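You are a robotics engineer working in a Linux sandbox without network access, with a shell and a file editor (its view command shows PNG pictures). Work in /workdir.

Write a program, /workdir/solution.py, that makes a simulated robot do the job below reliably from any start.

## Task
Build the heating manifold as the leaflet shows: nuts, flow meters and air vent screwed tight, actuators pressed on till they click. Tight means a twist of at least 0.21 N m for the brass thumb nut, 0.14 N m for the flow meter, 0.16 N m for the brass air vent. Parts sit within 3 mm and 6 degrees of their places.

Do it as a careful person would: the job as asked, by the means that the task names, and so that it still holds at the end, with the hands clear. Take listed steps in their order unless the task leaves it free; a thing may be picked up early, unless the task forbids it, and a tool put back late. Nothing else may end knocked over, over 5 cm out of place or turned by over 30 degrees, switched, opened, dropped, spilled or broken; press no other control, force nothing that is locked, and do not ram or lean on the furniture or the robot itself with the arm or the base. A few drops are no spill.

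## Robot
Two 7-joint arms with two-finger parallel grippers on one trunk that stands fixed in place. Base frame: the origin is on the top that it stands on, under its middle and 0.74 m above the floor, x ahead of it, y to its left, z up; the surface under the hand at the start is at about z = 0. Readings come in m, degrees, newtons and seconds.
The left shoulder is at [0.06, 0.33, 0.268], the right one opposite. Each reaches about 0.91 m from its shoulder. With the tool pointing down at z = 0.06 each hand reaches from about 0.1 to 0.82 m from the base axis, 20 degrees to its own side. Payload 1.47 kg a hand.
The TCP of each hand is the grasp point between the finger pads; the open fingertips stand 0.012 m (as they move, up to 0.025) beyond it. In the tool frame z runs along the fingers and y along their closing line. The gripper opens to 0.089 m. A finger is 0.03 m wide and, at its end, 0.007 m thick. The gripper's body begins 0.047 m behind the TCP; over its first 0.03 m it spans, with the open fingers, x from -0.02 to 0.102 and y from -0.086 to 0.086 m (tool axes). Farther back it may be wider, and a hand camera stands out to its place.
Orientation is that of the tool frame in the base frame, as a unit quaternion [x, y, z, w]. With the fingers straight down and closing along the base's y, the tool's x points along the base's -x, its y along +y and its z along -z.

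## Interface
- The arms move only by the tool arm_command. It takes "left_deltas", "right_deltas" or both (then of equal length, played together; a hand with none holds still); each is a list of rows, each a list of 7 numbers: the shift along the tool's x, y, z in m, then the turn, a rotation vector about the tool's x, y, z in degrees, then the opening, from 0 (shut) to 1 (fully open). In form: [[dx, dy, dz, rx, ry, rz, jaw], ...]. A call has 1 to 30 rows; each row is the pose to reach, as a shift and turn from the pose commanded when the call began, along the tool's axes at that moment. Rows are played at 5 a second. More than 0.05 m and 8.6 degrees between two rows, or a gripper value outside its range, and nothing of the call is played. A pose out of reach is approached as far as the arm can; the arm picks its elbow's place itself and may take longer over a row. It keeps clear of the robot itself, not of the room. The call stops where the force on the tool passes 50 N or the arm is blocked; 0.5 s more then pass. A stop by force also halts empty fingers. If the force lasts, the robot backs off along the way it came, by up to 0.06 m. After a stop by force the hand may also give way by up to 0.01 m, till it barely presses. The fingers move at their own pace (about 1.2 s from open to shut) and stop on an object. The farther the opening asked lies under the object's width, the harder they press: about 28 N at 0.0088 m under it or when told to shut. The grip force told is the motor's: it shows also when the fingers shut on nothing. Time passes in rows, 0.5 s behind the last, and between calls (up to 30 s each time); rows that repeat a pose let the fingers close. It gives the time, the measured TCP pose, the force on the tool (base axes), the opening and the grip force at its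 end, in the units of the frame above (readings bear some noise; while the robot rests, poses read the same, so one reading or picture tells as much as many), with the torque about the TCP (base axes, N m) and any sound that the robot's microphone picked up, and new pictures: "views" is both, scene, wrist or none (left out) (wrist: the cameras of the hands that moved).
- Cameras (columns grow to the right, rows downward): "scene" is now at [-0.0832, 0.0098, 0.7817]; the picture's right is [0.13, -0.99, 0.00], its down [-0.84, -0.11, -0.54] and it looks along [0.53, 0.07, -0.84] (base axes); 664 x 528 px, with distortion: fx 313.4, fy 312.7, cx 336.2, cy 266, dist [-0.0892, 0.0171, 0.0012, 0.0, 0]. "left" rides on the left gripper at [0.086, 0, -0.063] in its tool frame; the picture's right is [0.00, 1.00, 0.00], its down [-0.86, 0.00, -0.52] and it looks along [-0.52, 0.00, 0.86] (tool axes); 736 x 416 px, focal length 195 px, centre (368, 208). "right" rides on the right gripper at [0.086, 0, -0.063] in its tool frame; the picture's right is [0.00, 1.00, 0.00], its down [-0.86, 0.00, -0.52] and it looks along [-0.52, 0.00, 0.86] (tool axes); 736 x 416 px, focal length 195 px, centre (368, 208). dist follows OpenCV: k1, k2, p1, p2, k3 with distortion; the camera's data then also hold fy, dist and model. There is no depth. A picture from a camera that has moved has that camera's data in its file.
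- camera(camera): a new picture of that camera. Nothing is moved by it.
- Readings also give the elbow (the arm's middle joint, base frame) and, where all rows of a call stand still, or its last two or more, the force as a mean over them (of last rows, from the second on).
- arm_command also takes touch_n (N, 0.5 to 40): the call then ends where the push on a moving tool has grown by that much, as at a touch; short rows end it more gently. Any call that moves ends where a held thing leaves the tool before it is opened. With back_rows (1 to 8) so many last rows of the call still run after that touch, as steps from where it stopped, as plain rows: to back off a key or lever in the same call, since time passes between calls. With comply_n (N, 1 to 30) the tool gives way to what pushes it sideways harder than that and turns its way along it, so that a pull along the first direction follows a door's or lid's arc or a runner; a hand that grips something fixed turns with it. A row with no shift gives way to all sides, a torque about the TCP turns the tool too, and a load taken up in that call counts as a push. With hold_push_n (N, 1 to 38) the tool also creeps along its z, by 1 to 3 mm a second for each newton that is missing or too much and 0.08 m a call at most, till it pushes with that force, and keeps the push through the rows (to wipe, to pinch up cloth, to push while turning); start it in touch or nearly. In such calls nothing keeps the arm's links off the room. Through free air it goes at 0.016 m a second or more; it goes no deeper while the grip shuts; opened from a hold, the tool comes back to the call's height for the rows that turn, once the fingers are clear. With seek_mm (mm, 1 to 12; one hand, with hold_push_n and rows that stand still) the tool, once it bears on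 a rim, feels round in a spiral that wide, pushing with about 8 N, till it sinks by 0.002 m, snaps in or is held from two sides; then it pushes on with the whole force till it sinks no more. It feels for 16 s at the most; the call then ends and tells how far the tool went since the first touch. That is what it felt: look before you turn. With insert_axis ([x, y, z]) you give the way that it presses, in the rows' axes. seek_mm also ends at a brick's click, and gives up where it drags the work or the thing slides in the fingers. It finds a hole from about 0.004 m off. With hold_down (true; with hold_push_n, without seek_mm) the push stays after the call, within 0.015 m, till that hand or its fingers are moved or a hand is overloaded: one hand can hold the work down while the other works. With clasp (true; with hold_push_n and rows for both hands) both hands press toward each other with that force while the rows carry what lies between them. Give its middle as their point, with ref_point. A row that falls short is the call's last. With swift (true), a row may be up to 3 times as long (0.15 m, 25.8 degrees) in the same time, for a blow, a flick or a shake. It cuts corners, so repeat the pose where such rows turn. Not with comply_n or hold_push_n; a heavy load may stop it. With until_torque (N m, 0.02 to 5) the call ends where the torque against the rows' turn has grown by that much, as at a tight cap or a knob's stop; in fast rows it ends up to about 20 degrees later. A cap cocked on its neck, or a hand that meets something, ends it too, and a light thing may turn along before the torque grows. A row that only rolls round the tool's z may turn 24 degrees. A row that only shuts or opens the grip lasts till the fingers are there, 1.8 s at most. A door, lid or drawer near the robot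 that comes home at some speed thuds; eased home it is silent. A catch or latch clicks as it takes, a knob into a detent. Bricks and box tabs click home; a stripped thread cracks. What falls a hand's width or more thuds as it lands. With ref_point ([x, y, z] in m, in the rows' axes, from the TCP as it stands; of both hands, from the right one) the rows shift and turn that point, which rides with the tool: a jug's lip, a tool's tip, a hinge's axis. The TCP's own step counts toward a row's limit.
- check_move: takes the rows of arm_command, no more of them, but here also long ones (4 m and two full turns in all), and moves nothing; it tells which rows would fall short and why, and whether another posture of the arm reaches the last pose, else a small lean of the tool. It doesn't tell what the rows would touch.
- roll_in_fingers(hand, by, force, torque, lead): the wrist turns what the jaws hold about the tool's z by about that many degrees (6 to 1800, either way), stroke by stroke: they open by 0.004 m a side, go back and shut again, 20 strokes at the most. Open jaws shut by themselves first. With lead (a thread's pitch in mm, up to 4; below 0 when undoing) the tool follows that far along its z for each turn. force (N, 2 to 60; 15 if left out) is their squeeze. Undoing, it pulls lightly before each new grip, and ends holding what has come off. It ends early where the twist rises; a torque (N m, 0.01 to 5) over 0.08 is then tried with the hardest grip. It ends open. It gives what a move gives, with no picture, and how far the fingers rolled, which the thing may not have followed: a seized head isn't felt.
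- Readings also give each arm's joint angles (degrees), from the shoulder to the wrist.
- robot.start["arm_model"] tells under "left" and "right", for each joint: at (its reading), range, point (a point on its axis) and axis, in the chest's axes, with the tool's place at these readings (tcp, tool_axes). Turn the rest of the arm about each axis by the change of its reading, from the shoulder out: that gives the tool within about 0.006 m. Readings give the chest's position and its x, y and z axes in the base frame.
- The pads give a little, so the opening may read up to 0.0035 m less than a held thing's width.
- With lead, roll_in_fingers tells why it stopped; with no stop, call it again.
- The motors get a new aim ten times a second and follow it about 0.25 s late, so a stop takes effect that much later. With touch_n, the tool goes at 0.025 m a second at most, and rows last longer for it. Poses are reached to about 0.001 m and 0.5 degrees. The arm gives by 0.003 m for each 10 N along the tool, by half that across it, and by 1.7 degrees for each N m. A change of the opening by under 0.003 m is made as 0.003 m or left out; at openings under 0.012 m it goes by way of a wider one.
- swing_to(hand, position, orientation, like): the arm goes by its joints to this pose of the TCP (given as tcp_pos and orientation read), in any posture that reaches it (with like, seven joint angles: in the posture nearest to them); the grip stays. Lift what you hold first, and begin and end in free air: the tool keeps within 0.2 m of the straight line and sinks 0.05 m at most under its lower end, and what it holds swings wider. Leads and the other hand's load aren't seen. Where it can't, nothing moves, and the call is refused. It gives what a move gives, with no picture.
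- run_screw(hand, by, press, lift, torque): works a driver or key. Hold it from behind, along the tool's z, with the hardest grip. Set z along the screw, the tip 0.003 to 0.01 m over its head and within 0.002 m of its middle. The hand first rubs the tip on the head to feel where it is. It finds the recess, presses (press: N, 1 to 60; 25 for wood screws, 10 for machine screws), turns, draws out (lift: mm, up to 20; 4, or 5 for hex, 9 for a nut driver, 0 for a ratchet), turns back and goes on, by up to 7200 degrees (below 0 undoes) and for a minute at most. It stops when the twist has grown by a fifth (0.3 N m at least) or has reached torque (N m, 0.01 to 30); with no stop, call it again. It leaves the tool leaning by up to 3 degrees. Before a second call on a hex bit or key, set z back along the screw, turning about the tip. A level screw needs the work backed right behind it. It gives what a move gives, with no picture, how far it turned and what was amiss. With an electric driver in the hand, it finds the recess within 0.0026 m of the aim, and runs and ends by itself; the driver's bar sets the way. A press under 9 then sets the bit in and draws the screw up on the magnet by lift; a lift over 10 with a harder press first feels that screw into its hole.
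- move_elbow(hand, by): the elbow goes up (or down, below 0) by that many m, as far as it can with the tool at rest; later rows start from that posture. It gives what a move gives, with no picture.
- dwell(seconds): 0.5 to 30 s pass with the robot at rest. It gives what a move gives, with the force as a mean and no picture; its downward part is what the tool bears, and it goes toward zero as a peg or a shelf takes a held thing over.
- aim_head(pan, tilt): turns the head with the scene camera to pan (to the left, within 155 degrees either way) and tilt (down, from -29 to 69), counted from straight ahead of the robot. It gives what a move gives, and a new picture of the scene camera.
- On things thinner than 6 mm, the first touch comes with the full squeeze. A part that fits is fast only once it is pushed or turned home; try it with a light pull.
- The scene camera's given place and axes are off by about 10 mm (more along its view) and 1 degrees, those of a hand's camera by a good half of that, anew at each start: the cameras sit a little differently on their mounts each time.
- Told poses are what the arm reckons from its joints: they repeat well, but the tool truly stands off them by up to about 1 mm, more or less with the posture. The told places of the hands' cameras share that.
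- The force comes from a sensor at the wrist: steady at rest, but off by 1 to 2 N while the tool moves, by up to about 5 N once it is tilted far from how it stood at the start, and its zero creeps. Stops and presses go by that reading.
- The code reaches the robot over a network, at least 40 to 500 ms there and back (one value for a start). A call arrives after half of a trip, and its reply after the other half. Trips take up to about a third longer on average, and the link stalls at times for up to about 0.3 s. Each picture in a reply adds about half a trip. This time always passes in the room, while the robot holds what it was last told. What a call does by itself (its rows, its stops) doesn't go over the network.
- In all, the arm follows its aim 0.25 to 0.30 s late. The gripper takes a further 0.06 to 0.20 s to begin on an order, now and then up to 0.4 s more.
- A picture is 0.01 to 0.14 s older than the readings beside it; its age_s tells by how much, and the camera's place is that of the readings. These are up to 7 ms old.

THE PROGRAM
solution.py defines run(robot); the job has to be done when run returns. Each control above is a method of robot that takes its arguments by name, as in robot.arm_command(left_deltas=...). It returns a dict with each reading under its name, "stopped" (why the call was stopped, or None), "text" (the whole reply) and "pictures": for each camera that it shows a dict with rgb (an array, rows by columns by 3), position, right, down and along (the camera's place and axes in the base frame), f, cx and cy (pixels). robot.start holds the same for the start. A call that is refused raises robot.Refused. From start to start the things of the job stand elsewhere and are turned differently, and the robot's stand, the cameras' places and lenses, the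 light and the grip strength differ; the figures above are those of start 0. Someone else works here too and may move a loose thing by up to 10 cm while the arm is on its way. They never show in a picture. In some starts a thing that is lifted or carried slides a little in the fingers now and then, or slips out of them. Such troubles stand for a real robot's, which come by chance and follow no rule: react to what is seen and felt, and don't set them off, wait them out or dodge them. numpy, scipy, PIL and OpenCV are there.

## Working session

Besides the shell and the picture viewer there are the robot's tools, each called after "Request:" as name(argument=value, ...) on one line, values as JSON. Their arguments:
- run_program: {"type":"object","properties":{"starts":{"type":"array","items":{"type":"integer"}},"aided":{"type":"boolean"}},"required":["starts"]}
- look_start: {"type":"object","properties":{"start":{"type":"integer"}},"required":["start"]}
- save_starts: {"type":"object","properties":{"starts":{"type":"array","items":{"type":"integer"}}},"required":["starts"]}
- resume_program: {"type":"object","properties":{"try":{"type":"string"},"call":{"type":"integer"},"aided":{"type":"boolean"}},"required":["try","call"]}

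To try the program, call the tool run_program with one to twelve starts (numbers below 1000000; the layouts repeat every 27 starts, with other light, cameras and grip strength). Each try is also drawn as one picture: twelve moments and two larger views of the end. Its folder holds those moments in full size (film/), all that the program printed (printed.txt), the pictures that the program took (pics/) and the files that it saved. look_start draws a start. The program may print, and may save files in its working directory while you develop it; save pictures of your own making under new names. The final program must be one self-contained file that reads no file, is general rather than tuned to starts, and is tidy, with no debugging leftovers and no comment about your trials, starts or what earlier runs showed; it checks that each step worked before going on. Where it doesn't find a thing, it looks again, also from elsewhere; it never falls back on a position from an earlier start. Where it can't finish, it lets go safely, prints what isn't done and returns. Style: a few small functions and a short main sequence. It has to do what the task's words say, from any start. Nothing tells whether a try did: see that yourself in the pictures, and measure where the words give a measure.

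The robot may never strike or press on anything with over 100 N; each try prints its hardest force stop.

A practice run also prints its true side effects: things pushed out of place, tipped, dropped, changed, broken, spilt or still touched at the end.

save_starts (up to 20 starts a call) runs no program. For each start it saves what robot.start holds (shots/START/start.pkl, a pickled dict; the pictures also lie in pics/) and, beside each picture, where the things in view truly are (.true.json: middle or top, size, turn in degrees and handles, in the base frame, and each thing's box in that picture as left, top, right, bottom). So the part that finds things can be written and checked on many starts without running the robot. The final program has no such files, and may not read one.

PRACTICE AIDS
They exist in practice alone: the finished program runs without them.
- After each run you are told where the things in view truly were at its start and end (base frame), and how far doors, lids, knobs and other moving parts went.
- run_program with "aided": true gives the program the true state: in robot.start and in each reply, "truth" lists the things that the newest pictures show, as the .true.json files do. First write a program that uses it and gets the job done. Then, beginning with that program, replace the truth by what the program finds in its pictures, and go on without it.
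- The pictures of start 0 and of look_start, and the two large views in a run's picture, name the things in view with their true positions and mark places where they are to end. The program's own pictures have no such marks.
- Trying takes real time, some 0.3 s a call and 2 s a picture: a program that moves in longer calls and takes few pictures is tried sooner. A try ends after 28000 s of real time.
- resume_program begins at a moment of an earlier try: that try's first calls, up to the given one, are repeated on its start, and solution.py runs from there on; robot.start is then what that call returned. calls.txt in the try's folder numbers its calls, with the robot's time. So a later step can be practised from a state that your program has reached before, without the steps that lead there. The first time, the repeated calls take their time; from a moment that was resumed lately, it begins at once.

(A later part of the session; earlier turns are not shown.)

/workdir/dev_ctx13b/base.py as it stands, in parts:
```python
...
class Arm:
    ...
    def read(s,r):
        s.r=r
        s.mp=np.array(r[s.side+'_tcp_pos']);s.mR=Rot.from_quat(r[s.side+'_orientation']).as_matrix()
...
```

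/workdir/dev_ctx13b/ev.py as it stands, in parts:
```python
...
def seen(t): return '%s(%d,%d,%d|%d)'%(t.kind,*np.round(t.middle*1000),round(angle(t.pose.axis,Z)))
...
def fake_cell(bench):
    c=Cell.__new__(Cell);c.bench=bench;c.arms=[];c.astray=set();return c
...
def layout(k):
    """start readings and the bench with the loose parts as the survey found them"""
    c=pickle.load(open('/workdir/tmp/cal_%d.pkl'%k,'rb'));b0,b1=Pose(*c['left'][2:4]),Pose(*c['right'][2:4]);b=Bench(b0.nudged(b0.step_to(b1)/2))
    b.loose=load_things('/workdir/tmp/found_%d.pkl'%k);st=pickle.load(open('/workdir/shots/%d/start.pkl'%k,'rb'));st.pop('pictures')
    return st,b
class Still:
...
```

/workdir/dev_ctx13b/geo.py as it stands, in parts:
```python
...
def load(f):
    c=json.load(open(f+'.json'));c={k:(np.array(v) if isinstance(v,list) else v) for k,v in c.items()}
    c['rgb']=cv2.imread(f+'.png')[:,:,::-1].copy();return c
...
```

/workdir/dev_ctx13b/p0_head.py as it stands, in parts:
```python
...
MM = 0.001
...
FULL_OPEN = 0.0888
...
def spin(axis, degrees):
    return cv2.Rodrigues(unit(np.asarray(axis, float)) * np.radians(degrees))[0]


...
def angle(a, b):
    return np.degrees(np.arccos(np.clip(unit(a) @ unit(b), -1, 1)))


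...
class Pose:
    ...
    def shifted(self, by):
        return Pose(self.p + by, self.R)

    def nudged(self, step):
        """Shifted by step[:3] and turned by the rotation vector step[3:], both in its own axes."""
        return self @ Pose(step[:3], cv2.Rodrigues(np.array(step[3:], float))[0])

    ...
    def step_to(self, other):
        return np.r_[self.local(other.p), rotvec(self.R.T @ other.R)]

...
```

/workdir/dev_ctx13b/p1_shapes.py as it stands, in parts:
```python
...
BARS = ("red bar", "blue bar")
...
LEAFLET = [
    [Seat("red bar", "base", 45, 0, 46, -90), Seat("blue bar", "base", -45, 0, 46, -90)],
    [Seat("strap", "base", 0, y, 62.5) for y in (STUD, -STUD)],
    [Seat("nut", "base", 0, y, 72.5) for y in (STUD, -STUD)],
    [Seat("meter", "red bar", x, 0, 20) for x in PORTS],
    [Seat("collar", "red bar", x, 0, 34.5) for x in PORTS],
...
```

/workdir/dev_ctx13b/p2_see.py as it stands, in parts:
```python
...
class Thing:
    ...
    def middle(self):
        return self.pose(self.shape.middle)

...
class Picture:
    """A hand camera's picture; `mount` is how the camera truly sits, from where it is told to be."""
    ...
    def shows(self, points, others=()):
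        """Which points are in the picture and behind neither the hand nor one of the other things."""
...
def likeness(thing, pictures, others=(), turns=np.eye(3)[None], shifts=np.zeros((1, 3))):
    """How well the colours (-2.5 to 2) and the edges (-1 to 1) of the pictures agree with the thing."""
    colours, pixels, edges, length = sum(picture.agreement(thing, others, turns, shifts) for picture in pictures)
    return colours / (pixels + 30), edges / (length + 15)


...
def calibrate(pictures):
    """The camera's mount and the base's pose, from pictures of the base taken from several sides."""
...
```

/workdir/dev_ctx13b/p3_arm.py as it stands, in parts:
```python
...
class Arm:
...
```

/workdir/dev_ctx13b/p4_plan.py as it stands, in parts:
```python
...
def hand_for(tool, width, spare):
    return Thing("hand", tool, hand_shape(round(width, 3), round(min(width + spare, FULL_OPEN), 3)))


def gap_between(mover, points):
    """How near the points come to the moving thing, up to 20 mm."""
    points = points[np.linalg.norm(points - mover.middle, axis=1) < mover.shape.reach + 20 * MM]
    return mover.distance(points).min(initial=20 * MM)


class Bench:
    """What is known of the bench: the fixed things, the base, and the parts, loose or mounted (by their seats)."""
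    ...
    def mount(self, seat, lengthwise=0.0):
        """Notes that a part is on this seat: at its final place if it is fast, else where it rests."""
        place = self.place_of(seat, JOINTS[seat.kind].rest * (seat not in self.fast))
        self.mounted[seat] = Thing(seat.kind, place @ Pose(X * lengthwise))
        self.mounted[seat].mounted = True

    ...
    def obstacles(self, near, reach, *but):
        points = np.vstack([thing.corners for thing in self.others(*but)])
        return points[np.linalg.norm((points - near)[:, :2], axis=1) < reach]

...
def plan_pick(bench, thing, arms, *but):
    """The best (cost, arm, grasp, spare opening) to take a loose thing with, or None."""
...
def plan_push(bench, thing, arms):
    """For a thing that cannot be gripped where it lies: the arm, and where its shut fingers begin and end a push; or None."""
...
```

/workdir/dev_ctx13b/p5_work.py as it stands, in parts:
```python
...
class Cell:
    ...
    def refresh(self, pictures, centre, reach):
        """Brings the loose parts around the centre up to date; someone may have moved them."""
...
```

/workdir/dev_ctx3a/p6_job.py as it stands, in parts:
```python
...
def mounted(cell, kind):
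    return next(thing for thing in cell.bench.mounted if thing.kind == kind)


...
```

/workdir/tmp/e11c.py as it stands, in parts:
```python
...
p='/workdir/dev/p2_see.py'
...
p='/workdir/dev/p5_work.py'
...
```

```bash
cd /workdir; sed -n 260,600p dev/p2_see.py
```

```text
        steps = np.c_[steps[:, :3] @ axes.T, steps[:, 3:] @ axes.T]
        colours, edges = likeness(thing, pictures, others, Rotation.from_rotvec(steps[:, 3:]).as_matrix(), steps[:, :3])
        step = steps[np.argsort(colours + 2 * edges)[-4:]].mean(0)
        thing = thing.moved(Rotation.from_rotvec(step[3:]).as_matrix(), step[:3])
    return thing


def joint_likeness(things, pictures, others, motions):
    """How well the pictures agree with several things that have made each of these motions together."""
    turns, total = np.array([motion.R for motion in motions]), 0
    for thing, picture in itertools.product(things, pictures):
        shifts = np.array([motion(thing.middle) for motion in motions]) - thing.middle
        total = total + picture.agreement(thing, [*others, *(other for other in things if other is not thing)], turns, shifts)
    colours, pixels, edges, length = total
    return colours / (pixels + 30) + 2 * edges / (length + 15)


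def displacement(things, pictures, others, pivot):
    """The level motion that the things have made together; a long one has to fit clearly better than a short one."""
    ticks, leeway = np.arange(-9, 10, 1.5) * MM, (0.004, 0.004, 1e-5, 1e-5, 1e-5, 0.015)
    motions = [Pose(pivot.p + (x, y, 0), spin(Z, turn)) @ pivot.inv() for x in ticks for y in ticks for turn in range(-2, 3)]
    short, long = (align([thing.at(start @ thing.pose) for thing in things], pictures, others, pivot, leeway,
                         (6, 4, 3, 2, 2), 0.07) @ start
                   for start in (Pose(), motions[joint_likeness(things, pictures, others, motions).argmax()]))
    return long if np.diff(joint_likeness(things, pictures, others, [short, long])) > 0.08 else short


def best_views(thing, pictures, others=(), count=3):
    points = thing.pose(thing.shape.points[::len(thing.shape.points) // 20])
    worth = [picture.shows(points, others).mean()
             / max(np.linalg.norm(picture.camera.p - thing.middle), 1.3 * thing.shape.reach) ** 3
             for picture in pictures]
    return [pictures[k] for k in np.argsort(worth)[::-1][:count] if worth[k] > 0.15 * max(worth) or worth[k] == max(worth)]


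def rough_base(picture):
    """Where the base seems to stand in one picture, whose camera may sit well off its told place."""
    survey = Survey([picture], [], (0.15, -0.35), (0.68, 0.35), lambda grid: [(MAT_TOP, True)])
    guesses = survey.candidates("base", RESTS["base"], 1)
    if not guesses:
        raise Trouble("the base is not in view")
    shifts = np.stack(np.meshgrid(*[np.arange(-30, 31, 5) * MM] * 3), -1).reshape(-1, 3)
    stripes = Thing("stripes", guesses[0].pose)
    best = np.argsort(likeness(stripes, [picture], [], np.eye(3)[None], shifts)[0])[-3:]
    fits = [fit(settle(guesses[0].moved(shift=shift), [picture], [], [0.003] * 3 + [0.008] * 3), [picture],
                leeway=[0.02] * 3 + [0.03] * 3, spans=(4, 3, 2, 2)) for shift in shifts[best]]
    return max(fits, key=lambda base: likeness(base, [picture])[1][0])


def calibrate(pictures):
    """The camera's mount and the base's pose, from pictures of the base taken from several sides."""
    alone = [rough_base(picture) for picture in pictures]
    matches = [(picture, picture.edge_match(base, [], 2)) for picture, base in zip(pictures, alone)]
    base = Pose([*np.mean([thing.pose.p for thing in alone], 0)[:2], PLATE_TOP])
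    misses = lambda y: np.concatenate([picture.misses(match, base.nudged(y[6:]), picture.told.nudged(y[:6]))
                                       for picture, match in matches])
    weights, x = np.concatenate([match[-1] for _, match in matches]), np.zeros(12)
    for span in (40, 10, 3, 2, 2):
        x = robust_step(misses, weights, x, [0.006] * 3 + [0.01] * 3 + [0.03, 0.03, 1e-4, 1e-4, 1e-4, 0.02], span)
    return Pose().nudged(x[:6]), base.nudged(x[6:]), np.median(np.abs(misses(x)))


# ---------------------------------------------------------------- finding things

class Survey:
    """The colour evidence of several pictures, gathered on level grids over a patch of the bench.

    `floors` gives, for the grid, the heights on which things may rest, each with the cells where that is so.
    """
    LEVEL = 6 * MM

    def __init__(self, pictures, known, low, high, floors, cell=3 * MM):
        self.cell = cell
        self.views = [(picture, picture.unexplained(known)) for picture in pictures]
        self.grid = np.stack(np.meshgrid(*(np.arange(a, b, cell) for a, b in zip(low, high)), 0.0, indexing="ij"), -1)[:, :, 0]
        self.floors, self.levels = floors(self.grid), {}

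    def level(self, k):
        if k not in self.levels:
            points = self.grid + Z * k * self.LEVEL
            total, weights = np.zeros((*points.shape[:2], len(LOOKS)), np.float32), 1.0
            for picture, tints in self.views:
                seen, way = picture.lookup(tints, points), picture.camera.p - points
                weight = ((seen >= 0) * way[..., 2] ** 2 / (way * way).sum(-1) ** 2.5).astype(np.float32)[..., None]
                evidence = np.maximum(EVIDENCE[seen] - picture.lookup(picture.background, points)[..., None], -2.5)
                total, weights = total + weight * evidence, weights + weight
            self.levels[k] = np.ascontiguousarray(np.moveaxis(total / weights, -1, 0))
        return self.levels[k]

    def scores(self, shape, pose):
        """For each cell, the evidence for the shape's upper side, less that for more of the same around it."""
        points, shares, looks = shape.upper_side(pose)
        around = np.vstack([points[::3] + (5 * MM + 1.4 * shape.spacing) * way for way in (X, Y, -X, -Y)])
        bare = shape.distance(pose.local(around)) > 5.5 * MM
        looks = np.array([list(LOOKS).index(look) for look in looks])
        points, looks = np.vstack([points, around[bare]]), np.r_[looks, np.tile(looks[::3], 4)[bare]]
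        shares = np.r_[shares, np.full(bare.sum(), -0.6 / max(bare.sum(), 1))]
        cells, which = np.unique(np.c_[np.rint(points / [self.cell, self.cell, self.LEVEL]).astype(int), looks],
                                 axis=0, return_inverse=True)
        rows, columns = self.grid.shape[:2]
        total = np.zeros((rows, columns), np.float32)
        for (i, j, k, look), share in zip(cells, np.bincount(which.ravel(), shares).astype(np.float32)):
            if abs(i) < rows and abs(j) < columns:
                total[max(-i, 0):rows - max(i, 0), max(-j, 0):columns - max(j, 0)] += \
                    share * self.level(k)[look, max(i, 0):rows + min(i, 0), max(j, 0):columns + min(j, 0)]
        return total

    def candidates(self, kind, rests, count):
        """The likeliest places of a thing of this kind, in each of the given ways to rest."""
        shape, found = SHAPES[kind], []
        for rest, headings in rests:
            best, choice, poses = np.full(self.grid.shape[:2], -9.0), np.zeros(self.grid.shape[:2], int), {}
            for n, (heading, (z, cells)) in enumerate(itertools.product(headings, self.floors)):
                R = spin(Z, heading) @ rest
                poses[n] = Pose(Z * (z - (shape.corners @ R[2]).min()) - R @ shape.middle * [1, 1, 0], R)
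                scores = np.where(cells, self.scores(shape, poses[n]), -9.0)
                choice[scores > best], best = n, np.maximum(best, scores)
            peaks = np.argwhere((best == cv2.dilate(best, np.ones((5, 5)))) & (best > 0.5))
            for i, j in sorted(peaks, key=lambda cell: -best[tuple(cell)])[:count]:
                found.append((best[i, j], Thing(kind, poses[choice[i, j]].shifted(self.grid[i, j]))))
        return [thing for _, thing in sorted(found, key=lambda item: -item[0])]


class AssemblySurvey(Survey):
    """A survey for parts that have fallen on the assembly. A strap, being steel on steel, is looked for by its long edges."""
    LINES = np.array([[[x, y, 0] for x in range(-60, 61, 15)] for y in (-10, 10, 0)]) * MM

    def __init__(self, pictures, known, low, high, cell):
        super().__init__(pictures, known, low, high, lambda grid: [(z, True) for z in np.arange(0.015, 0.115, 0.012)], cell)

    @staticmethod
    def axes(beams):
        return Rotation.from_euler("ZY", beams[:, 3:], degrees=True).as_matrix()

    def beam_scores(self, beams, blur):
        """For each beam (place, heading, slope): how well its sides fall on edges, with steel between them."""
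        points, total = np.einsum("nij,abj->nabi", self.axes(beams), self.LINES, optimize=True) + beams[:, None, None, :3], 0
        for picture, tints in self.views:
            field = cv2.GaussianBlur(picture.field * (tints >= 0)[..., None] * np.float32(blur / 127), (0, 0), blur)
            dx, dy = unit(picture.project(points[:, 2, -1]) - picture.project(points[:, 2, 0])).T
            edges = np.einsum("nabk,nk->na", picture.lookup(field, points[:, :2]), np.c_[dy * dy - dx * dx, -2 * dx * dy]) / 9
            steel = EVIDENCE[picture.lookup(tints, points[:, 2]), list(LOOKS).index("steel")]
            total = total + np.sqrt(np.maximum(edges, 0)).sum(1) + 0.6 * np.minimum(steel, 0.5).mean(1)
        return total

    def candidates(self, kind, rests, count):
        if kind != "strap":
            return super().candidates(kind, rests, count)
        dice, low, high = np.random.default_rng(0), (*self.grid[0, 0, :2], 0.03, 0, -40), (*self.grid[-1, -1, :2], 0.115, 180, 40)
        beams = dice.uniform(low, high, (200000, 5))
        beams = beams[np.argsort(np.concatenate([self.beam_scores(part, 2.5) for part in np.split(beams, 10)]))[-400:]]
        for share in np.geomspace(1, 0.25, 8):
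            steps = dice.normal(size=(len(beams), 40, 5)) * share * (0.012, 0.002, 0.005, 2, 6) * (np.arange(40) > 0)[:, None]
            steps[..., :3] = steps[..., :3] @ self.axes(beams).transpose(0, 2, 1)
            trials = beams[:, None] + steps
            scores = self.beam_scores(trials.reshape(-1, 5), 2.5 * share + 0.3).reshape(len(beams), -1)
            beams = trials[np.arange(len(beams)), scores.argmax(1)]
        beams, found = beams[np.argsort(-scores.max(1))], []
        for beam, R in zip(beams, self.axes(beams)):
            strap = Thing(kind, Pose(beam[:3], R) @ Pose(Z * -0.010))
            if len(found) < count + 3 and all(np.mean(other.distance(strap.corners) < 0.01) < 0.5 for other in found):
                found.append(strap)
        return found


def stranded(thing):
    """Whether this is a strap that lies up on other steel, where its colour says little."""
    return thing.kind == "strap" and thing.middle[2] > 0.035


def merit(thing, pictures, others):
    colour, edges = likeness(thing, pictures, others)
    colour = colour + 0.3 * stranded(thing)
    limits = [] if thing.kind in BARS else [11 * edges[0] - 2.2, 6 * colour[0] - 1.5]
    return min([colour[0] + 3 * edges[0] - 1.2 - 0.5 * (thing.kind in BARS)] + limits) * thing.shape.areas.sum() ** 0.5


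def lowered(thing, ground):
    corners = thing.corners
    return thing.moved(shift=Z * (ground(corners) - corners[:, 2]).max())


def at_rest(thing, ground):
    """The thing laid down in the nearest of the ways it can rest on level ground."""
    up = thing.pose.R[2]
    facing = spin(Z, np.degrees(np.arctan2(up[1], -up[0])) * -(thing.kind in ROUND))
    rests = [facing @ rest[2] for rest, _ in RESTS[thing.kind] + TUMBLED.get(thing.kind, [])
             if abs(angle(rest[2], Z) - LEANING) > 1]
    return lowered(thing.moved(turn_onto(thing.pose.R @ max(rests, key=up.dot), Z)), ground)


def identified(bar, pictures, known, doubt=0.03):
    """The bar with the colour, the direction and the side up that the pictures bear out best; in doubt it stays as it is."""
    options = [Thing(kind, bar.pose @ Pose(R=spin(Z, turn) @ spin(X, roll)))
               for kind in BARS for turn in (0, 180) for roll in (0, 180)]
    return max([bar, *options], key=lambda option: np.ravel(likeness(option, pictures, known)) @ [1, 2] + doubt * (option is bar))


def sighted(part, pictures, known):
    """A mounted part as the pictures show it. A bar may lie some way along its slots, or the wrong way round."""
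    axes = part.pose.R
    if part.kind in BARS:
        shifts = np.arange(-15, 15.1, 0.5)[:, None] * MM * axes[:, 0]
        colours, edges = likeness(part, pictures, known, shifts=shifts)
        part = identified(part.moved(shift=shifts[np.argmax(colours + 2 * edges)]), pictures, known)
    leeway = (0.0005, 0.0005, 0.002, 1e-5, 1e-5, 1e-5) if part.kind in ROUND else (0.004, 0.001, 0.002, 0.02, 0.02, 0.05)
    return fit(part, pictures, known, leeway, axes=axes)


def squared(bar, pictures, known):
    """The bar without a slight roll, which glare on its chamfers can feign."""
    roll = np.degrees(np.arctan2(*bar.pose.R[2, 1:]))
    if abs(roll) > 10:
        return bar
    return fit(bar.at(bar.pose @ Pose(R=spin(X, -roll))), pictures, known,
               (0.008, 0.008, 0.004, 0.003, 0.1, 0.1), (3, 2, 2), bar.pose.R)


def polished(guess, views, known, ground):
    """The guess fitted to the views. A thing that lies may be turned another way; one that has nothing to lean on rests level."""
    judge = lambda thing: merit(thing, views, known)
    spread, axes, starts = np.r_[0.003, 0.003, 0.002, np.array([0.005, 0.005, 0.007]) / guess.shape.reach], np.eye(3), [guess]
    if guess.kind not in ROUND:
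        spread, axes = np.array([0.003, 0.003, 0.002, 0.03, 0.025, 0.035]), guess.pose.R
        rolls = (-22, -11, 11, 22) if guess.kind in BARS else (-60, -30, 30, 60, 90) if stranded(guess) else ()
        starts += [guess.moved(spin(axes[:, 0], roll)) for roll in rolls]
        spread = spread * ((2, 1, 1.5, 5, 1.5, 1) if stranded(guess) else 1)
    elif abs(guess.pose.axis[2]) < 0.5:
        turns = range(0, 360, 45) if guess.kind in ("actuator", "vent") else (0, 180)
        starts = [settle(guess.moved(spin(Z, turn)), views[:2], known, spread * [1, 1, 0.5, 0.3, 0.3, 1], shares=(1.0, 0.7))
                  for turn in turns]
        starts = sorted(starts, key=judge)[-2:]
    elif guess.kind == "actuator":
        starts.append(guess.moved(spin(X, 180)))
    free = max((fit(settle(start, views, known, spread, axes), views, known, spans=(3, 2, 2)) for start in starts), key=judge)
    if guess.kind in BARS:
        free = squared(fit(identified(free, views, known), views, known, spans=(3, 2, 2)), views, known)
    level, propped = at_rest(free, ground), any(other.distance(free.corners).min() < 3 * MM for other in known)
    level = level.moved(shift=Z * propped * max(0.0, free.middle[2] - level.middle[2]))
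    level = fit(level, views, known, (0.008, 0.008, 0.003 if propped else 0.0005, 0.003, 0.003, 0.3), (3, 2, 2))
    doubt = 0.08 if propped or np.ptp(ground(free.corners)) else 0.3
    return level if judge(level) > judge(free) - doubt * abs(judge(free)) else free


def find(wanted, surveys, pictures, known, ground, astray):
    """The best explanation of the surveys' pictures by at most so many things of each kind."""
    trials, found = [], []
    for (kind, count), survey in itertools.product(wanted.items(), surveys):
        for guess in survey.candidates(kind, RESTS[kind] + {**TUMBLED, **PROPPED}.get(kind, []) * (kind in astray), count + 1):
            near = [other for other in known if other.distance(guess.middle) < guess.shape.reach + 0.12]
            views = best_views(guess, pictures, near, 5 if stranded(guess) else 3)
            if likeness(guess, views, near)[0][0] > -0.2 - 0.3 * stranded(guess):
                thing = polished(guess, views, near, ground)
                thing = identified(thing, pictures, known, doubt=0) if kind in BARS else thing
                if ground(thing.middle) >= 0 and max(view.shows(thing.corners, near).mean() for view in views) > 0.2:
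                    trials.append((merit(thing, views, known), thing, views))
    while trials:
        trials.sort(key=lambda trial: trial[0])
        before, thing, views = trials.pop()
        if before < 0:
            break
        twice = any(other.kind == thing.kind and other.distance(thing.middle) < 0 for other in known + found)
        if twice or np.mean(np.min([other.distance(thing.corners) for other in known + found], 0) < -MM) > 0.15:
            continue
        now = merit(thing, views, known + found)
        if now < before - 1e-3:
            trials.append((now, thing, views))
        elif sum(other.kind == thing.kind for other in found) < wanted.get(thing.kind, 0):
            found.append(thing)
    return found
```

```bash
cd /workdir; export OMP_NUM_THREADS=1 OPENBLAS_NUM_THREADS=1; cat > tmp/b396.py <<'E'
exec(open('/workdir/dev/ev.py').read())
import json
D='/workdir/runs/033_start396/pics/'
def data(n):
    d=json.load(open(D+n+'.json'));d['rgb']=cv2.imread(D+n+'.png')[...,::-1].copy();return d
M={};B=[]
for side,ns in(('left',('007','011','014','017')),('right',('023','027','030','033'))):
    m,b,miss=calibrate([Picture(data(n+'_'+side),FULL_OPEN,Pose()) for n in ns]);M[side]=m;B.append(b);print(side,b.p,miss)
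bench=Bench(B[0].nudged(B[0].step_to(B[1])/2))
for s in LEAFLET[0]: bench.mount(s)
blue=bench.mounted[LEAFLET[0][1]];print(blue.middle)
fs=sorted((int(os.path.basename(f).split('_')[0]),os.path.basename(f)[:-4]) for f in glob.glob(D+'*.png'))
for k,n in fs:
    if 140<=k<=410:
        side=n.split('_')[1];p=Picture(data(n),FULL_OPEN,M[side])
        vis=p.shows(blue.corners).mean()
        sh=np.arange(-25,25.1,1)[:,None]*MM*blue.pose.R[:,0]
        c,e=likeness(blue,[p],[],shifts=sh);sc=c+2*e
        print(n,'tool',np.round(p.tool.p*1000),'tilt %d'%angle(p.tool.axis,-Z),'vis %.2f'%vis,'best',np.argmax(sc)-25,'%.2f vs %.2f'%(sc.max(),sc[25]))
E
python3 tmp/b396.py
```

```text
left [0.35778992 0.09913061 0.01499834] 0.3399312807857059
right [0.35783715 0.09990758 0.01499845] 0.386268241601369
[0.31281359 0.09943687 0.06049838]
142_left tool [415.  93. 156.] tilt 0 vis 1.00 best 0 2.66 vs 2.66
144_left tool [315.  94. 156.] tilt 0 vis 1.00 best 1 2.17 vs 2.15
146_left tool [505.  97. 156.] tilt 0 vis 0.00 best -25 0.00 vs 0.00
148_left tool [405.  98. 156.] tilt 0 vis 1.00 best 0 2.58 vs 2.58
162_left tool [300.  97. 156.] tilt 0 vis 1.00 best 0 2.44 vs 2.44
164_left tool [401.  97. 156.] tilt 0 vis 0.76 best 1 2.11 vs 2.10
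166_left tool [211.  99. 156.] tilt 0 vis 1.00 best 0 2.80 vs 2.80
168_left tool [312.  99. 157.] tilt 0 vis 1.00 best 0 2.51 vs 2.51
174_right tool [138. -97. 116.] tilt 0 vis 0.00 best -25 0.00 vs 0.00
176_right tool [193. -20. 116.] tilt 0 vis 0.38 best 1 2.32 vs 2.03
180_right tool [292. -24. 124.] tilt 0 vis 0.93 best 0 1.94 vs 1.94
182_right tool [192. -19. 111.] tilt 0 vis 0.70 best 0 2.04 vs 2.04
189_right tool [191. -19. 107.] tilt 0 vis 0.69 best 0 1.47 vs 1.47
192_right tool [357. 188. 145.] tilt 0 vis 0.99 best -2 2.45 vs 2.27
199_right tool [456. 187. 180.] tilt 0 vis 0.36 best 0 2.01 vs 2.01
201_right tool [356. 188. 180.] tilt 0 vis 1.00 best -1 2.49 vs 2.33
209_left tool [160. 447. 124.] tilt 25 vis 0.00 best -25 0.00 vs 0.00
212_left tool [205. 367. 103.] tilt 25 vis 0.00 best -2 1.49 vs 1.49
219_left tool [219. 303. 124.] tilt 35 vis 1.00 best -2 1.81 vs 1.73
221_left tool [214. 393.  95.] tilt 35 vis 0.99 best -5 2.27 vs 2.19
223_left tool [236. 299.  82.] tilt 24 vis 0.23 best -1 1.47 vs 1.42
225_left tool [192. 300.  92.] tilt 25 vis 0.02 best -9 2.03 vs 1.47
231_left tool [170. 231. 125.] tilt 35 vis 0.00 best -25 0.00 vs 0.00
233_left tool [211. 311. 107.] tilt 34 vis 0.06 best 17 1.91 vs 1.76
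235_left tool [255. 318.  98.] tilt 24 vis 0.30 best -1 1.68 vs 1.56
237_left tool [209. 318. 104.] tilt 24 vis 0.08 best -1 1.82 vs 1.62
245_left tool [254. 298. 127.] tilt 35 vis 1.00 best 2 1.83 vs 1.75
247_left tool [204. 374.  99.] tilt 34 vis 1.00 best 6 1.54 vs 1.43
249_left tool [252. 276. 129.] tilt 25 vis 0.83 best 1 1.68 vs 1.66
251_left tool [206. 355. 107.] tilt 25 vis 0.98 best -1 1.62 vs 1.56
257_left tool [237. 256. 129.] tilt 35 vis 1.00 best 0 1.81 vs 1.81
260_left tool [232. 346. 100.] tilt 35 vis 1.00 best -3 2.00 vs 1.89
266_left tool [227. 232. 136.] tilt 25 vis 1.00 best -2 2.35 vs 2.04
268_left tool [226. 325. 115.] tilt 25 vis 1.00 best -1 1.94 vs 1.90
276_left tool [159. 219. 136.] tilt 34 vis 0.00 best -25 0.00 vs 0.00
278_left tool [235. 268. 143.] tilt 34 vis 0.13 best 16 2.22 vs -0.38
280_left tool [208. 364. 127.] tilt 25 vis 0.00 best -25 0.00 vs 0.00
282_left tool [206. 272. 107.] tilt 24 vis 0.06 best 17 0.96 vs -1.38
288_left tool [183. 199. 129.] tilt 35 vis 0.00 best -25 0.00 vs 0.00
290_left tool [224. 279. 124.] tilt 35 vis 0.20 best 16 1.63 vs -0.39
292_left tool [160. 187. 128.] tilt 24 vis 0.00 best -25 0.00 vs 0.00
295_left tool [205. 267. 107.] tilt 25 vis 0.15 best 17 1.83 vs -0.23
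298_left tool [ 97. 184.  74.] tilt 44 vis 0.82 best 17 2.41 vs 1.45
301_left tool [ 81. 175.  86.] tilt 44 vis 0.85 best 17 2.39 vs 1.42
308_left tool [246. 265. 120.] tilt 24 vis 0.27 best 17 1.31 vs 0.46
310_left tool [166. 219.  96.] tilt 24 vis 0.31 best 17 1.72 vs 0.54
318_left tool [169. 173. 130.] tilt 34 vis 0.00 best -25 0.00 vs 0.00
320_left tool [210. 252. 124.] tilt 34 vis 0.14 best 15 2.03 vs 0.05
323_left tool [ 94. 165.  73.] tilt 42 vis 0.84 best 17 2.38 vs 1.59
325_left tool [ 92. 184.  87.] tilt 42 vis 0.81 best 18 2.38 vs 1.25
329_left tool [236. 226. 122.] tilt 25 vis 0.49 best 17 1.54 vs 0.30
331_left tool [147. 203.  98.] tilt 24 vis 0.47 best 17 2.01 vs 0.77
337_left tool [ 68. 220. 125.] tilt 34 vis 0.15 best 17 2.00 vs 0.06
339_left tool [148. 178.  96.] tilt 34 vis 0.38 best 17 1.98 vs 0.74
346_right tool [129. 115. 113.] tilt 0 vis 0.47 best 16 1.98 vs 0.87
349_right tool [167. 170. 107.] tilt 2 vis 0.87 best 15 2.21 vs 0.66
356_right tool [168. 183. 107.] tilt 20 vis 1.00 best 15 2.20 vs 0.56
360_right tool [352.  13. 149.] tilt 14 vis 0.88 best 18 1.26 vs 0.68
374_right tool [353.  11. 149.] tilt 15 vis 0.88 best 17 1.30 vs 0.72
384_right tool [259.  11. 181.] tilt 0 vis 1.00 best 16 2.36 vs 0.86
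386_right tool [359.  11. 180.] tilt 0 vis 1.00 best 16 2.05 vs 1.07
392_right tool [256. 187. 178.] tilt 0 vis 1.00 best 14 2.16 vs 0.61
394_right tool [356. 188. 180.] tilt 0 vis 1.00 best 15 2.09 vs 0.71
400_right tool [257. 188. 127.] tilt 0 vis 0.93 best 14 2.11 vs 0.56
402_right tool [357. 188. 127.] tilt 0 vis 0.91 best 15 1.91 vs 0.62
404_right tool [304.  80. 256.] tilt 0 vis 1.00 best 16 2.24 vs 0.49
407_right tool [318.  72. 151.] tilt 12 vis 1.00 best 16 2.31 vs 0.47
409_right tool [315.  81. 194.] tilt 18 vis 1.00 best 15 2.13 vs 0.82
```

```bash
cd /workdir; export OMP_NUM_THREADS=1 OPENBLAS_NUM_THREADS=1; cat > tmp/c396.py <<'E'
exec(open('/workdir/dev/ev.py').read())
st,b=layout(18)
print(b.base.pose.p)
for t in b.loose:
    if t.kind in('strap',*BARS): print(seen(t),np.degrees(np.arctan2(t.pose.R[1,0],t.pose.R[0,0])).round())
import json
for k in range(27):
    st,b=layout(k)
    print(k,np.round(b.base.pose.p*1000),[seen(t) for t in b.loose if t.kind=='strap'])
E
python3 tmp/c396.py; grep -h "take strap\|push\|TROUBLE" runs/031_start342/notes.txt | head; ls runs | grep -E "start(180|207|234|342|126|153)"
```

```text
[0.35775472 0.09959315 0.01499839]
red bar(385,493,48|3) -39.0
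blue bar(359,345,50|1) 0.0
strap(192,-20,14|9) 176.0
strap(168,368,16|10) 87.0
0 [408.  50.  15.] ['strap(199,257,11|4)', 'strap(243,-55,11|2)']
1 [408.  -0.  15.] ['strap(195,103,11|4)', 'strap(265,-184,13|3)']
2 [408. -50.  15.] ['strap(187,-148,9|7)', 'strap(219,47,12|4)']
3 [357.  50.  15.] ['strap(157,89,11|7)', 'strap(217,133,14|3)']
4 [359.  -0.  15.] ['strap(170,118,12|6)', 'strap(148,-21,10|4)']
5 [408.  50.  15.] ['strap(273,-96,16|0)', 'strap(247,194,13|3)']
6 [408. -50.  15.] ['strap(221,-40,11|5)', 'strap(268,-135,16|0)']
7 [408.  50.  15.] ['strap(267,-35,16|0)', 'strap(245,163,16|0)']
8 [408.  50.  15.] ['strap(400,248,17|0)', 'strap(218,77,15|3)']
9 [407. 100.  15.] ['strap(204,-122,12|4)', 'strap(212,189,12|4)']
10 [408.  50.  15.] ['strap(210,157,12|6)', 'strap(241,-36,13|4)']
11 [358.   0.  15.] ['strap(145,187,10|4)', 'strap(205,-103,16|0)']
12 [408.   0.  15.] ['strap(235,99,13|5)', 'strap(235,-67,20|5)']
13 [408. -50.  15.] ['strap(225,43,17|6)', 'strap(230,-50,11|7)']
14 [359.   0.  15.] ['strap(379,226,16|0)', 'strap(165,145,15|3)']
15 [408.  50.  15.] ['strap(257,-134,16|0)', 'strap(241,149,16|0)']
16 [358. 100.  15.] ['strap(235,67,17|0)', 'strap(174,195,16|0)']
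17 [408.   0.  15.] ['strap(202,81,11|4)', 'strap(199,143,10|4)']
18 [358. 100.  15.] ['strap(192,-20,14|9)', 'strap(168,368,16|10)']
19 [409.  -0.  15.] ['strap(202,-215,10|3)', 'strap(241,35,19|4)']
20 [358. 101.  15.] ['strap(153,193,12|4)', 'strap(192,22,11|3)']
21 [407.   0.  15.] ['strap(219,81,11|9)', 'strap(268,-85,16|0)']
22 [408.  50.  15.] ['strap(268,-36,16|0)', 'strap(211,90,16|0)']
23 [408.  50.  15.] ['strap(195,-330,10|6)', 'strap(228,112,17|4)']
24 [358.  -0.  15.] ['strap(215,-191,16|0)', 'strap(144,77,12|4)']
25 [358.  -0.  15.] ['strap(153,15,11|5)', 'strap(218,-85,16|0)']
26 [358.  -0.  15.] ['strap(141,28,10|11)', 'strap(165,-147,11|5)']
[136 338s] take strap(195,-18,18|7){-2.4,-1.2,-5.0|-4} right tilt 7 cost 10 fits 1 spare 16
[169 397s] TROUBLE the strap lies on its back
[179 417s] take strap(357,189,85|180){0.1,-0.5,-4.8|-180} left tilt 0 cost 70 fits 0 spare 16
[214 489s] TROUBLE the strap does not sit on its seat
[224 511s] take strap(359,190,82|2){-0.1,-1.0,3.1|178} left tilt 2 cost 4 fits 1 spare 16
[248 553s] TROUBLE the strap lies on its back
[256 566s] take strap(358,190,86|180){0.1,-0.9,-1.2|0} left tilt 0 cost 70 fits 0 spare 16
[309 680s] take strap(169,369,16|0){-0.5,-0.6,1.4|0} left tilt 28 cost 168 fits 0 spare 16
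[324 708s] take strap(354,381,17|0){-0.5,-0.4,0.5|0} left tilt 0 cost 0 fits 1 spare 16
[383 983s] TROUBLE the nut did not get tight
020_start126
023_start153
027_start207
028_start234
031_start342
```

```bash
cd /workdir; python3 - <<'E'
import cv2,numpy as np
D='runs/033_start396/pics/'
ims=[cv2.imread(D+n+'.png') for n in('000_scene','007_left','037_right')]
s=cv2.imread('shots/18/pics/000_scene.png') if __import__('os').path.exists('shots/18/pics/000_scene.png') else None
print(s is not None)
cv2.imwrite('tmp/a.png',np.hstack([ims[0],s]))
E
```

```text
True
```

View /workdir/tmp/a.png

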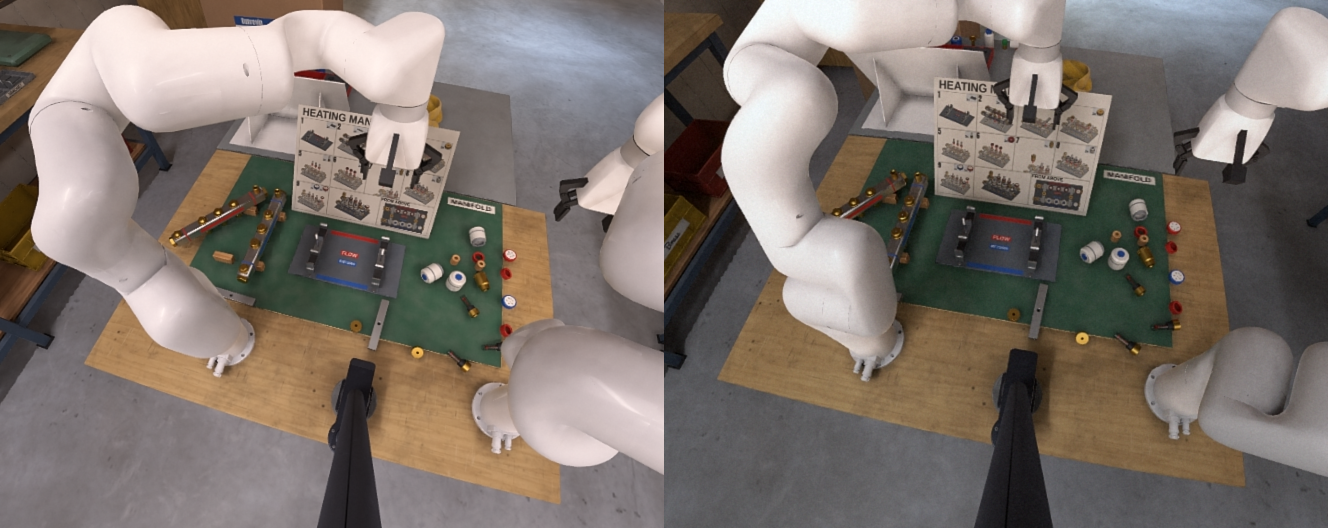

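```bash
cd /workdir; export OMP_NUM_THREADS=1 OPENBLAS_NUM_THREADS=1; cat > tmp/c396.py <<'E'
exec(open('/workdir/dev/ev.py').read())
st,b=layout(18)
for s in LEAFLET[0]: b.mount(s)
b.loose=[t for t in b.loose if t.kind not in BARS]
strap=[t for t in b.loose if t.kind=='strap'][1];b.loose.remove(strap)
arms=[Arm(Still(st),s,[]) for s in('left','right')]
def show(p): return p and (round(p[0]),p[1].side,np.round(p[2].pose.p*1000),'tilt',round(angle((t.pose@p[2].pose).axis,-Z)),p[2].fits,np.round(p[2].pose.R[:,0],1))
for x in (160,164,168,172):
  for y in (368,340,310,280,250,220):
    for h in (87,):
        t=Thing('strap',Pose([x*MM,y*MM,0.014],spin(Z,h)));t0=time.time()
        print(x,y,h,show(plan_pick(b,t,arms)),'%.1f'%(time.time()-t0))
E
python3 tmp/c396.py; grep -n "found\|strap(1[0-9][0-9],3" runs/031_start342/notes.txt runs/028_start234/notes.txt runs/027_start207/notes.txt | cut -c1-260 | head -20
```

```text
160 368 87 (111, 'left', array([56.,  0., 26.]), 'tilt', 28, np.True_, array([ 0.9,  0. , -0.5])) 0.1
160 340 87 None 0.1
160 310 87 None 0.1
160 280 87 (111, 'left', array([-56.,   0.,  26.]), 'tilt', 28, np.True_, array([-0.9,  0. , -0.5])) 0.1
160 250 87 (90, 'left', array([-26.,   0.,  26.]), 'tilt', 28, np.True_, array([-0.9,  0. , -0.5])) 0.1
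160 220 87 (67, 'right', array([-5.,  0., 25.]), 'tilt', 15, np.True_, array([1. , 0. , 0.3])) 0.1
164 368 87 (111, 'left', array([56.,  0., 26.]), 'tilt', 28, np.True_, array([ 0.9,  0. , -0.5])) 0.1
164 340 87 (191, 'left', array([71.,  0., 26.]), 'tilt', 28, False, array([ 0.9,  0. , -0.5])) 0.1
164 310 87 (191, 'left', array([-71.,   0.,  26.]), 'tilt', 28, False, array([-0.9,  0. , -0.5])) 0.1
164 280 87 (100, 'left', array([-41.,   0.,  26.]), 'tilt', 28, np.True_, array([-0.9,  0. , -0.5])) 0.1
164 250 87 (79, 'left', array([-11.,   0.,  26.]), 'tilt', 28, np.True_, array([-0.9,  0. , -0.5])) 0.1
164 220 87 (67, 'right', array([-5.,  0., 25.]), 'tilt', 15, np.True_, array([1. , 0. , 0.3])) 0.2
168 368 87 (111, 'left', array([56.,  0., 26.]), 'tilt', 28, np.True_, array([ 0.9,  0. , -0.5])) 0.1
168 340 87 (191, 'left', array([71.,  0., 26.]), 'tilt', 28, False, array([ 0.9,  0. , -0.5])) 0.1
168 310 87 (191, 'left', array([-71.,   0.,  26.]), 'tilt', 28, False, array([-0.9,  0. , -0.5])) 0.1
168 280 87 (100, 'left', array([-41.,   0.,  26.]), 'tilt', 28, np.True_, array([-0.9,  0. , -0.5])) 0.1
168 250 87 (79, 'left', array([-11.,   0.,  26.]), 'tilt', 28, np.True_, array([-0.9,  0. , -0.5])) 0.1
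168 220 87 (61, 'left', array([-35.,   0.,  25.]), 'tilt', 15, np.True_, array([-1. ,  0. , -0.3])) 0.1
172 368 87 (100, 'left', array([41.,  0., 26.]), 'tilt', 28, np.True_, array([ 0.9,  0. , -0.5])) 0.1
172 340 87 (191, 'left', array([71.,  0., 26.]), 'tilt', 28, False, array([ 0.9,  0. , -0.5])) 0.1
172 310 87 (191, 'left', array([-71.,   0.,  26.]), 'tilt', 28, False, array([-0.9,  0. , -0.5])) 0.1
172 280 87 (100, 'left', array([-41.,   0.,  26.]), 'tilt', 28, np.True_, array([-0.9,  0. , -0.5])) 0.1
172 250 87 (79, 'left', array([-11.,   0.,  26.]), 'tilt', 28, np.True_, array([-0.9,  0. , -0.5])) 0.1
172 220 87 (61, 'left', array([-35.,   0.,  25.]), 'tilt', 15, np.True_, array([-1. ,  0. , -0.3])) 0.1
runs/031_start342/notes.txt:3:[61 153s] found blue bar(359,346,50|0){-0.9,-1.0,0.8|0} red bar(386,493,47|2){-1.4,-0.4,0.9|0} strap(168,369,15|5){-0.4,-1.2,2.4|-5} actuator(520,-245,30|90) actuator(364,-128,29|90){-1.0,0.4,0.8|0} strap(193,-18,13|5){-0.4,-0.9,0
runs/031_start342/notes.txt:83:[309 680s] take strap(169,369,16|0){-0.5,-0.6,1.4|0} left tilt 28 cost 168 fits 0 spare 16
runs/031_start342/notes.txt:84:[315 691s] hold strap(169,389,78|0){-0.1,-1.8,1.8|0} [1.34,0.36] 20
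runs/028_start234/notes.txt:3:[58 160s] found blue bar(358,345,50|0){-0.3,0.2,1.3|0} red bar(385,493,48|2){-0.2,0.0,-0.2|0} strap(169,368,16|0){-0.7,-0.0,1.1|0} actuator(519,-246,30|90) actuator(364,-129,29|90){-0.6,0.7,0.8|0} strap(193,-20,14|3){-0.3,0.8,-0.6
runs/028_start234/notes.txt:34:[146 376s] take strap(168,368,16|0){-0.4,-0.3,1.4|0} left tilt 28 cost 178 fits 0 spare 16
runs/028_start234/notes.txt:35:[152 389s] hold strap(169,388,79|0){-0.2,-0.6,1.3|0} 1.31 0.542 20
runs/027_start207/notes.txt:3:[56 149s] found blue bar(359,345,50|0){-1.4,-0.2,1.3|0} red bar(386,493,47|3){-1.4,0.1,1.3|-1} actuator(516,-247,29|90) actuator(350,-194,34|0) actuator(361,-130,31|90){2.0,1.7,-0.6|0} strap(168,369,16|0){-0.0,-1.4,0.6|0} strap(55
runs/027_start207/notes.txt:40:[207 466s] found actuator(516,-246,29|90) actuator(350,-193,34|0) strap(168,369,16|0){0.0,-1.2,0.8|0} actuator(361,-129,31|90){2.2,1.4,-0.7|0} strap(561,-482,8|0) blue thermometer(330,-339,16|0){2.6,-0.5,0.5|0} red thermometer(47
runs/027_start207/notes.txt:45:[269 633s] found actuator(516,-246,29|90) actuator(361,-129,30|90){2.3,1.1,-0.3|0} strap(168,369,16|0){-0.4,-1.2,0.7|0} actuator(351,-193,34|0) strap(68,-483,6|88) blue thermometer(330,-338,15|0){2.6,-1.0,0.7|0} red thermometer(4
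runs/027_start207/notes.txt:47:[284 682s] take strap(169,369,16|0){-1.4,-0.9,1.1|0} left tilt 28 cost 166 fits 0 spare 16
runs/027_start207/notes.txt:48:[290 693s] hold strap(171,388,79|0){-0.4,-1.2,1.3|0} 1.63 0.385 20
runs/027_start207/notes.txt:60:[330 783s] TROUBLE no strap was found that can be taken
```

```bash
cd /workdir; export OMP_NUM_THREADS=1 OPENBLAS_NUM_THREADS=1; cat > tmp/d396.py <<'E'
exec(open('/workdir/tmp/b396.py').read().split('blue=')[0])
st,b0=layout(18)
bench.loose=[t for t in b0.loose if t.kind not in BARS and not(t.kind=='strap' and t.middle[1]<0)]
bench.mount(LEAFLET[1][0])
arms=[Arm(Still(st),s,[]) for s in('left','right')]
c=fake_cell(bench)
def P(n): return Picture(data(n),FULL_OPEN,M[n.split('_')[1]])
def show(t,p): return p and (round(p[0]),p[1].side,np.round(p[2].pose.p*1000),'tilt',round(angle((t.pose@p[2].pose).axis,-Z)),p[2].fits)
def desc(t): return seen(t),'head %d'%np.degrees(np.arctan2(t.pose.R[1,0],t.pose.R[0,0])),'roll %d'%np.degrees(np.arcsin(t.pose.R[2,1])),'pitch %d'%np.degrees(np.arcsin(t.pose.R[2,0]))
ns='209 212 219 221 223 225 231 233 235 237 245 247 249 251 257 260 266 268 276 278 280 282 288 290 292 295 298 301 308 310 318 320 323 325 329 331 337 339'.split()
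for a,bb in zip(ns[::2],ns[1::2]):
    old=next(t for t in bench.loose if t.kind=='strap')
    c.refresh([P(a+'_left'),P(bb+'_left')],old.middle,0.15)
    t=next((t for t in bench.loose if t.kind=='strap'),None)
    if t is None: print(a,'lost');bench.loose.append(old);continue
    p=plan_pick(bench,t,arms);print(a,*desc(t),show(t,p))
    if not p:
        q=plan_push(bench,t,arms)
        if q:
            arm,begin,end=q;pts=bench.obstacles(t.middle,0.3,t)
            print('    push',arm.side,np.round(begin.p*1000),np.round((end.p-begin.p)*1000),'tilt %d'%angle(begin.axis,-Z),'gaps',[round(gap_between(hand_for(begin.shifted((end.p-begin.p)*s),0,0),pts)*1000) for s in(0,.25,.5,.75,1)])
E
python3 tmp/d396.py
```

```text
left [0.35778992 0.09913061 0.01499834] 0.3399312807857059
right [0.35783715 0.09990758 0.01499845] 0.386268241601369
209 strap(168,367,16|3) head 87 roll 3 pitch 0 None
    push left [167. 463.  40.] [  9. -59.   0.] tilt 35 gaps [20, 6, -5, -10, -11]
219 strap(153,300,4|13) head 79 roll -12 pitch 1 None
    push left [203. 380.  40.] [-25. -55.   0.] tilt 35 gaps [9, 5, 1, -2, -6]
223 strap(157,308,9|21) head 82 roll -21 pitch 2 None
    push left [210. 387.  40.] [-27. -54.   0.] tilt 35 gaps [13, 9, 5, 1, -3]
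231 strap(170,315,17|28) head 91 roll -27 pitch -5 None
    push left [199. 402.  40.] [-11. -59.   0.] tilt 35 gaps [6, 5, 3, 2, 0]
235 strap(174,323,17|29) head 85 roll -29 pitch -2 None
    push left [206. 411.  40.] [-12. -59.   0.] tilt 35 gaps [10, 8, 7, 5, 3]
245 strap(185,317,20|30) head 74 roll -30 pitch 0 None
    push left [183. 412.  40.] [  6. -60.   0.] tilt 35 gaps [14, 4, -5, -8, -10]
249 strap(187,320,21|31) head 74 roll -31 pitch 0 None
    push left [185. 417.  40.] [  6. -60.   0.] tilt 35 gaps [16, 5, -4, -10, -10]
257 strap(192,305,27|31) head 74 roll -30 pitch 0 None
    push left [199. 391.  40.] [  5. -60.   0.] tilt 35 gaps [6, 7, 8, 8, 9]
266 strap(188,295,28|31) head 76 roll -31 pitch -1 None
    push left [194. 380.  40.] [  6. -60.   0.] tilt 35 gaps [3, 4, 5, 6, 6]
276 strap(174,293,19|36) head 69 roll -35 pitch 5 None
    push left [203. 382.  40.] [-10. -59.   0.] tilt 35 gaps [9, 7, 5, 4, 3]
280 strap(171,280,20|36) head 71 roll -35 pitch 3 None
    push left [199. 369.  40.] [ -9. -59.   0.] tilt 35 gaps [6, 5, 3, 2, 1]
288 strap(167,268,21|30) head 68 roll -29 pitch 3 (220, 'left', array([-71.,   0.,  27.]), 'tilt', 42, False)
292 strap(159,257,17|29) head 67 roll -28 pitch 3 None
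    push left [207. 341.  40.] [-23. -55.   0.] tilt 35 gaps [11, 7, 4, 1, 0]
298 strap(165,256,9|31) head 65 roll -30 pitch 1 None
    push left [216. 338.  40.] [-25. -55.   0.] tilt 35 gaps [16, 12, 9, 5, -1]
308 strap(156,253,16|31) head 66 roll -30 pitch 4 None
    push left [203. 337.  40.] [-22. -56.   0.] tilt 35 gaps [9, 5, 2, -1, -3]
318 strap(154,240,20|30) head 69 roll -29 pitch 3 (122, 'left', array([-41.,   0.,  25.]), 'tilt', 42, np.True_)
323 strap(156,239,10|29) head 67 roll -29 pitch 3 None
    push left [200. 323.  40.] [-20. -57.   0.] tilt 35 gaps [7, 4, 1, -3, -11]
329 strap(149,233,15|38) head 68 roll -37 pitch 3 None
    push left [124. 237.  40.] [ 54. -27.   0.] tilt 35 gaps [20, 20, 20, 20, 15]
337 strap(184,199,13|2) head 56 roll 0 pitch 2 (78, 'right', array([-45.,   0.,  28.]), 'tilt', 2, np.True_)
```

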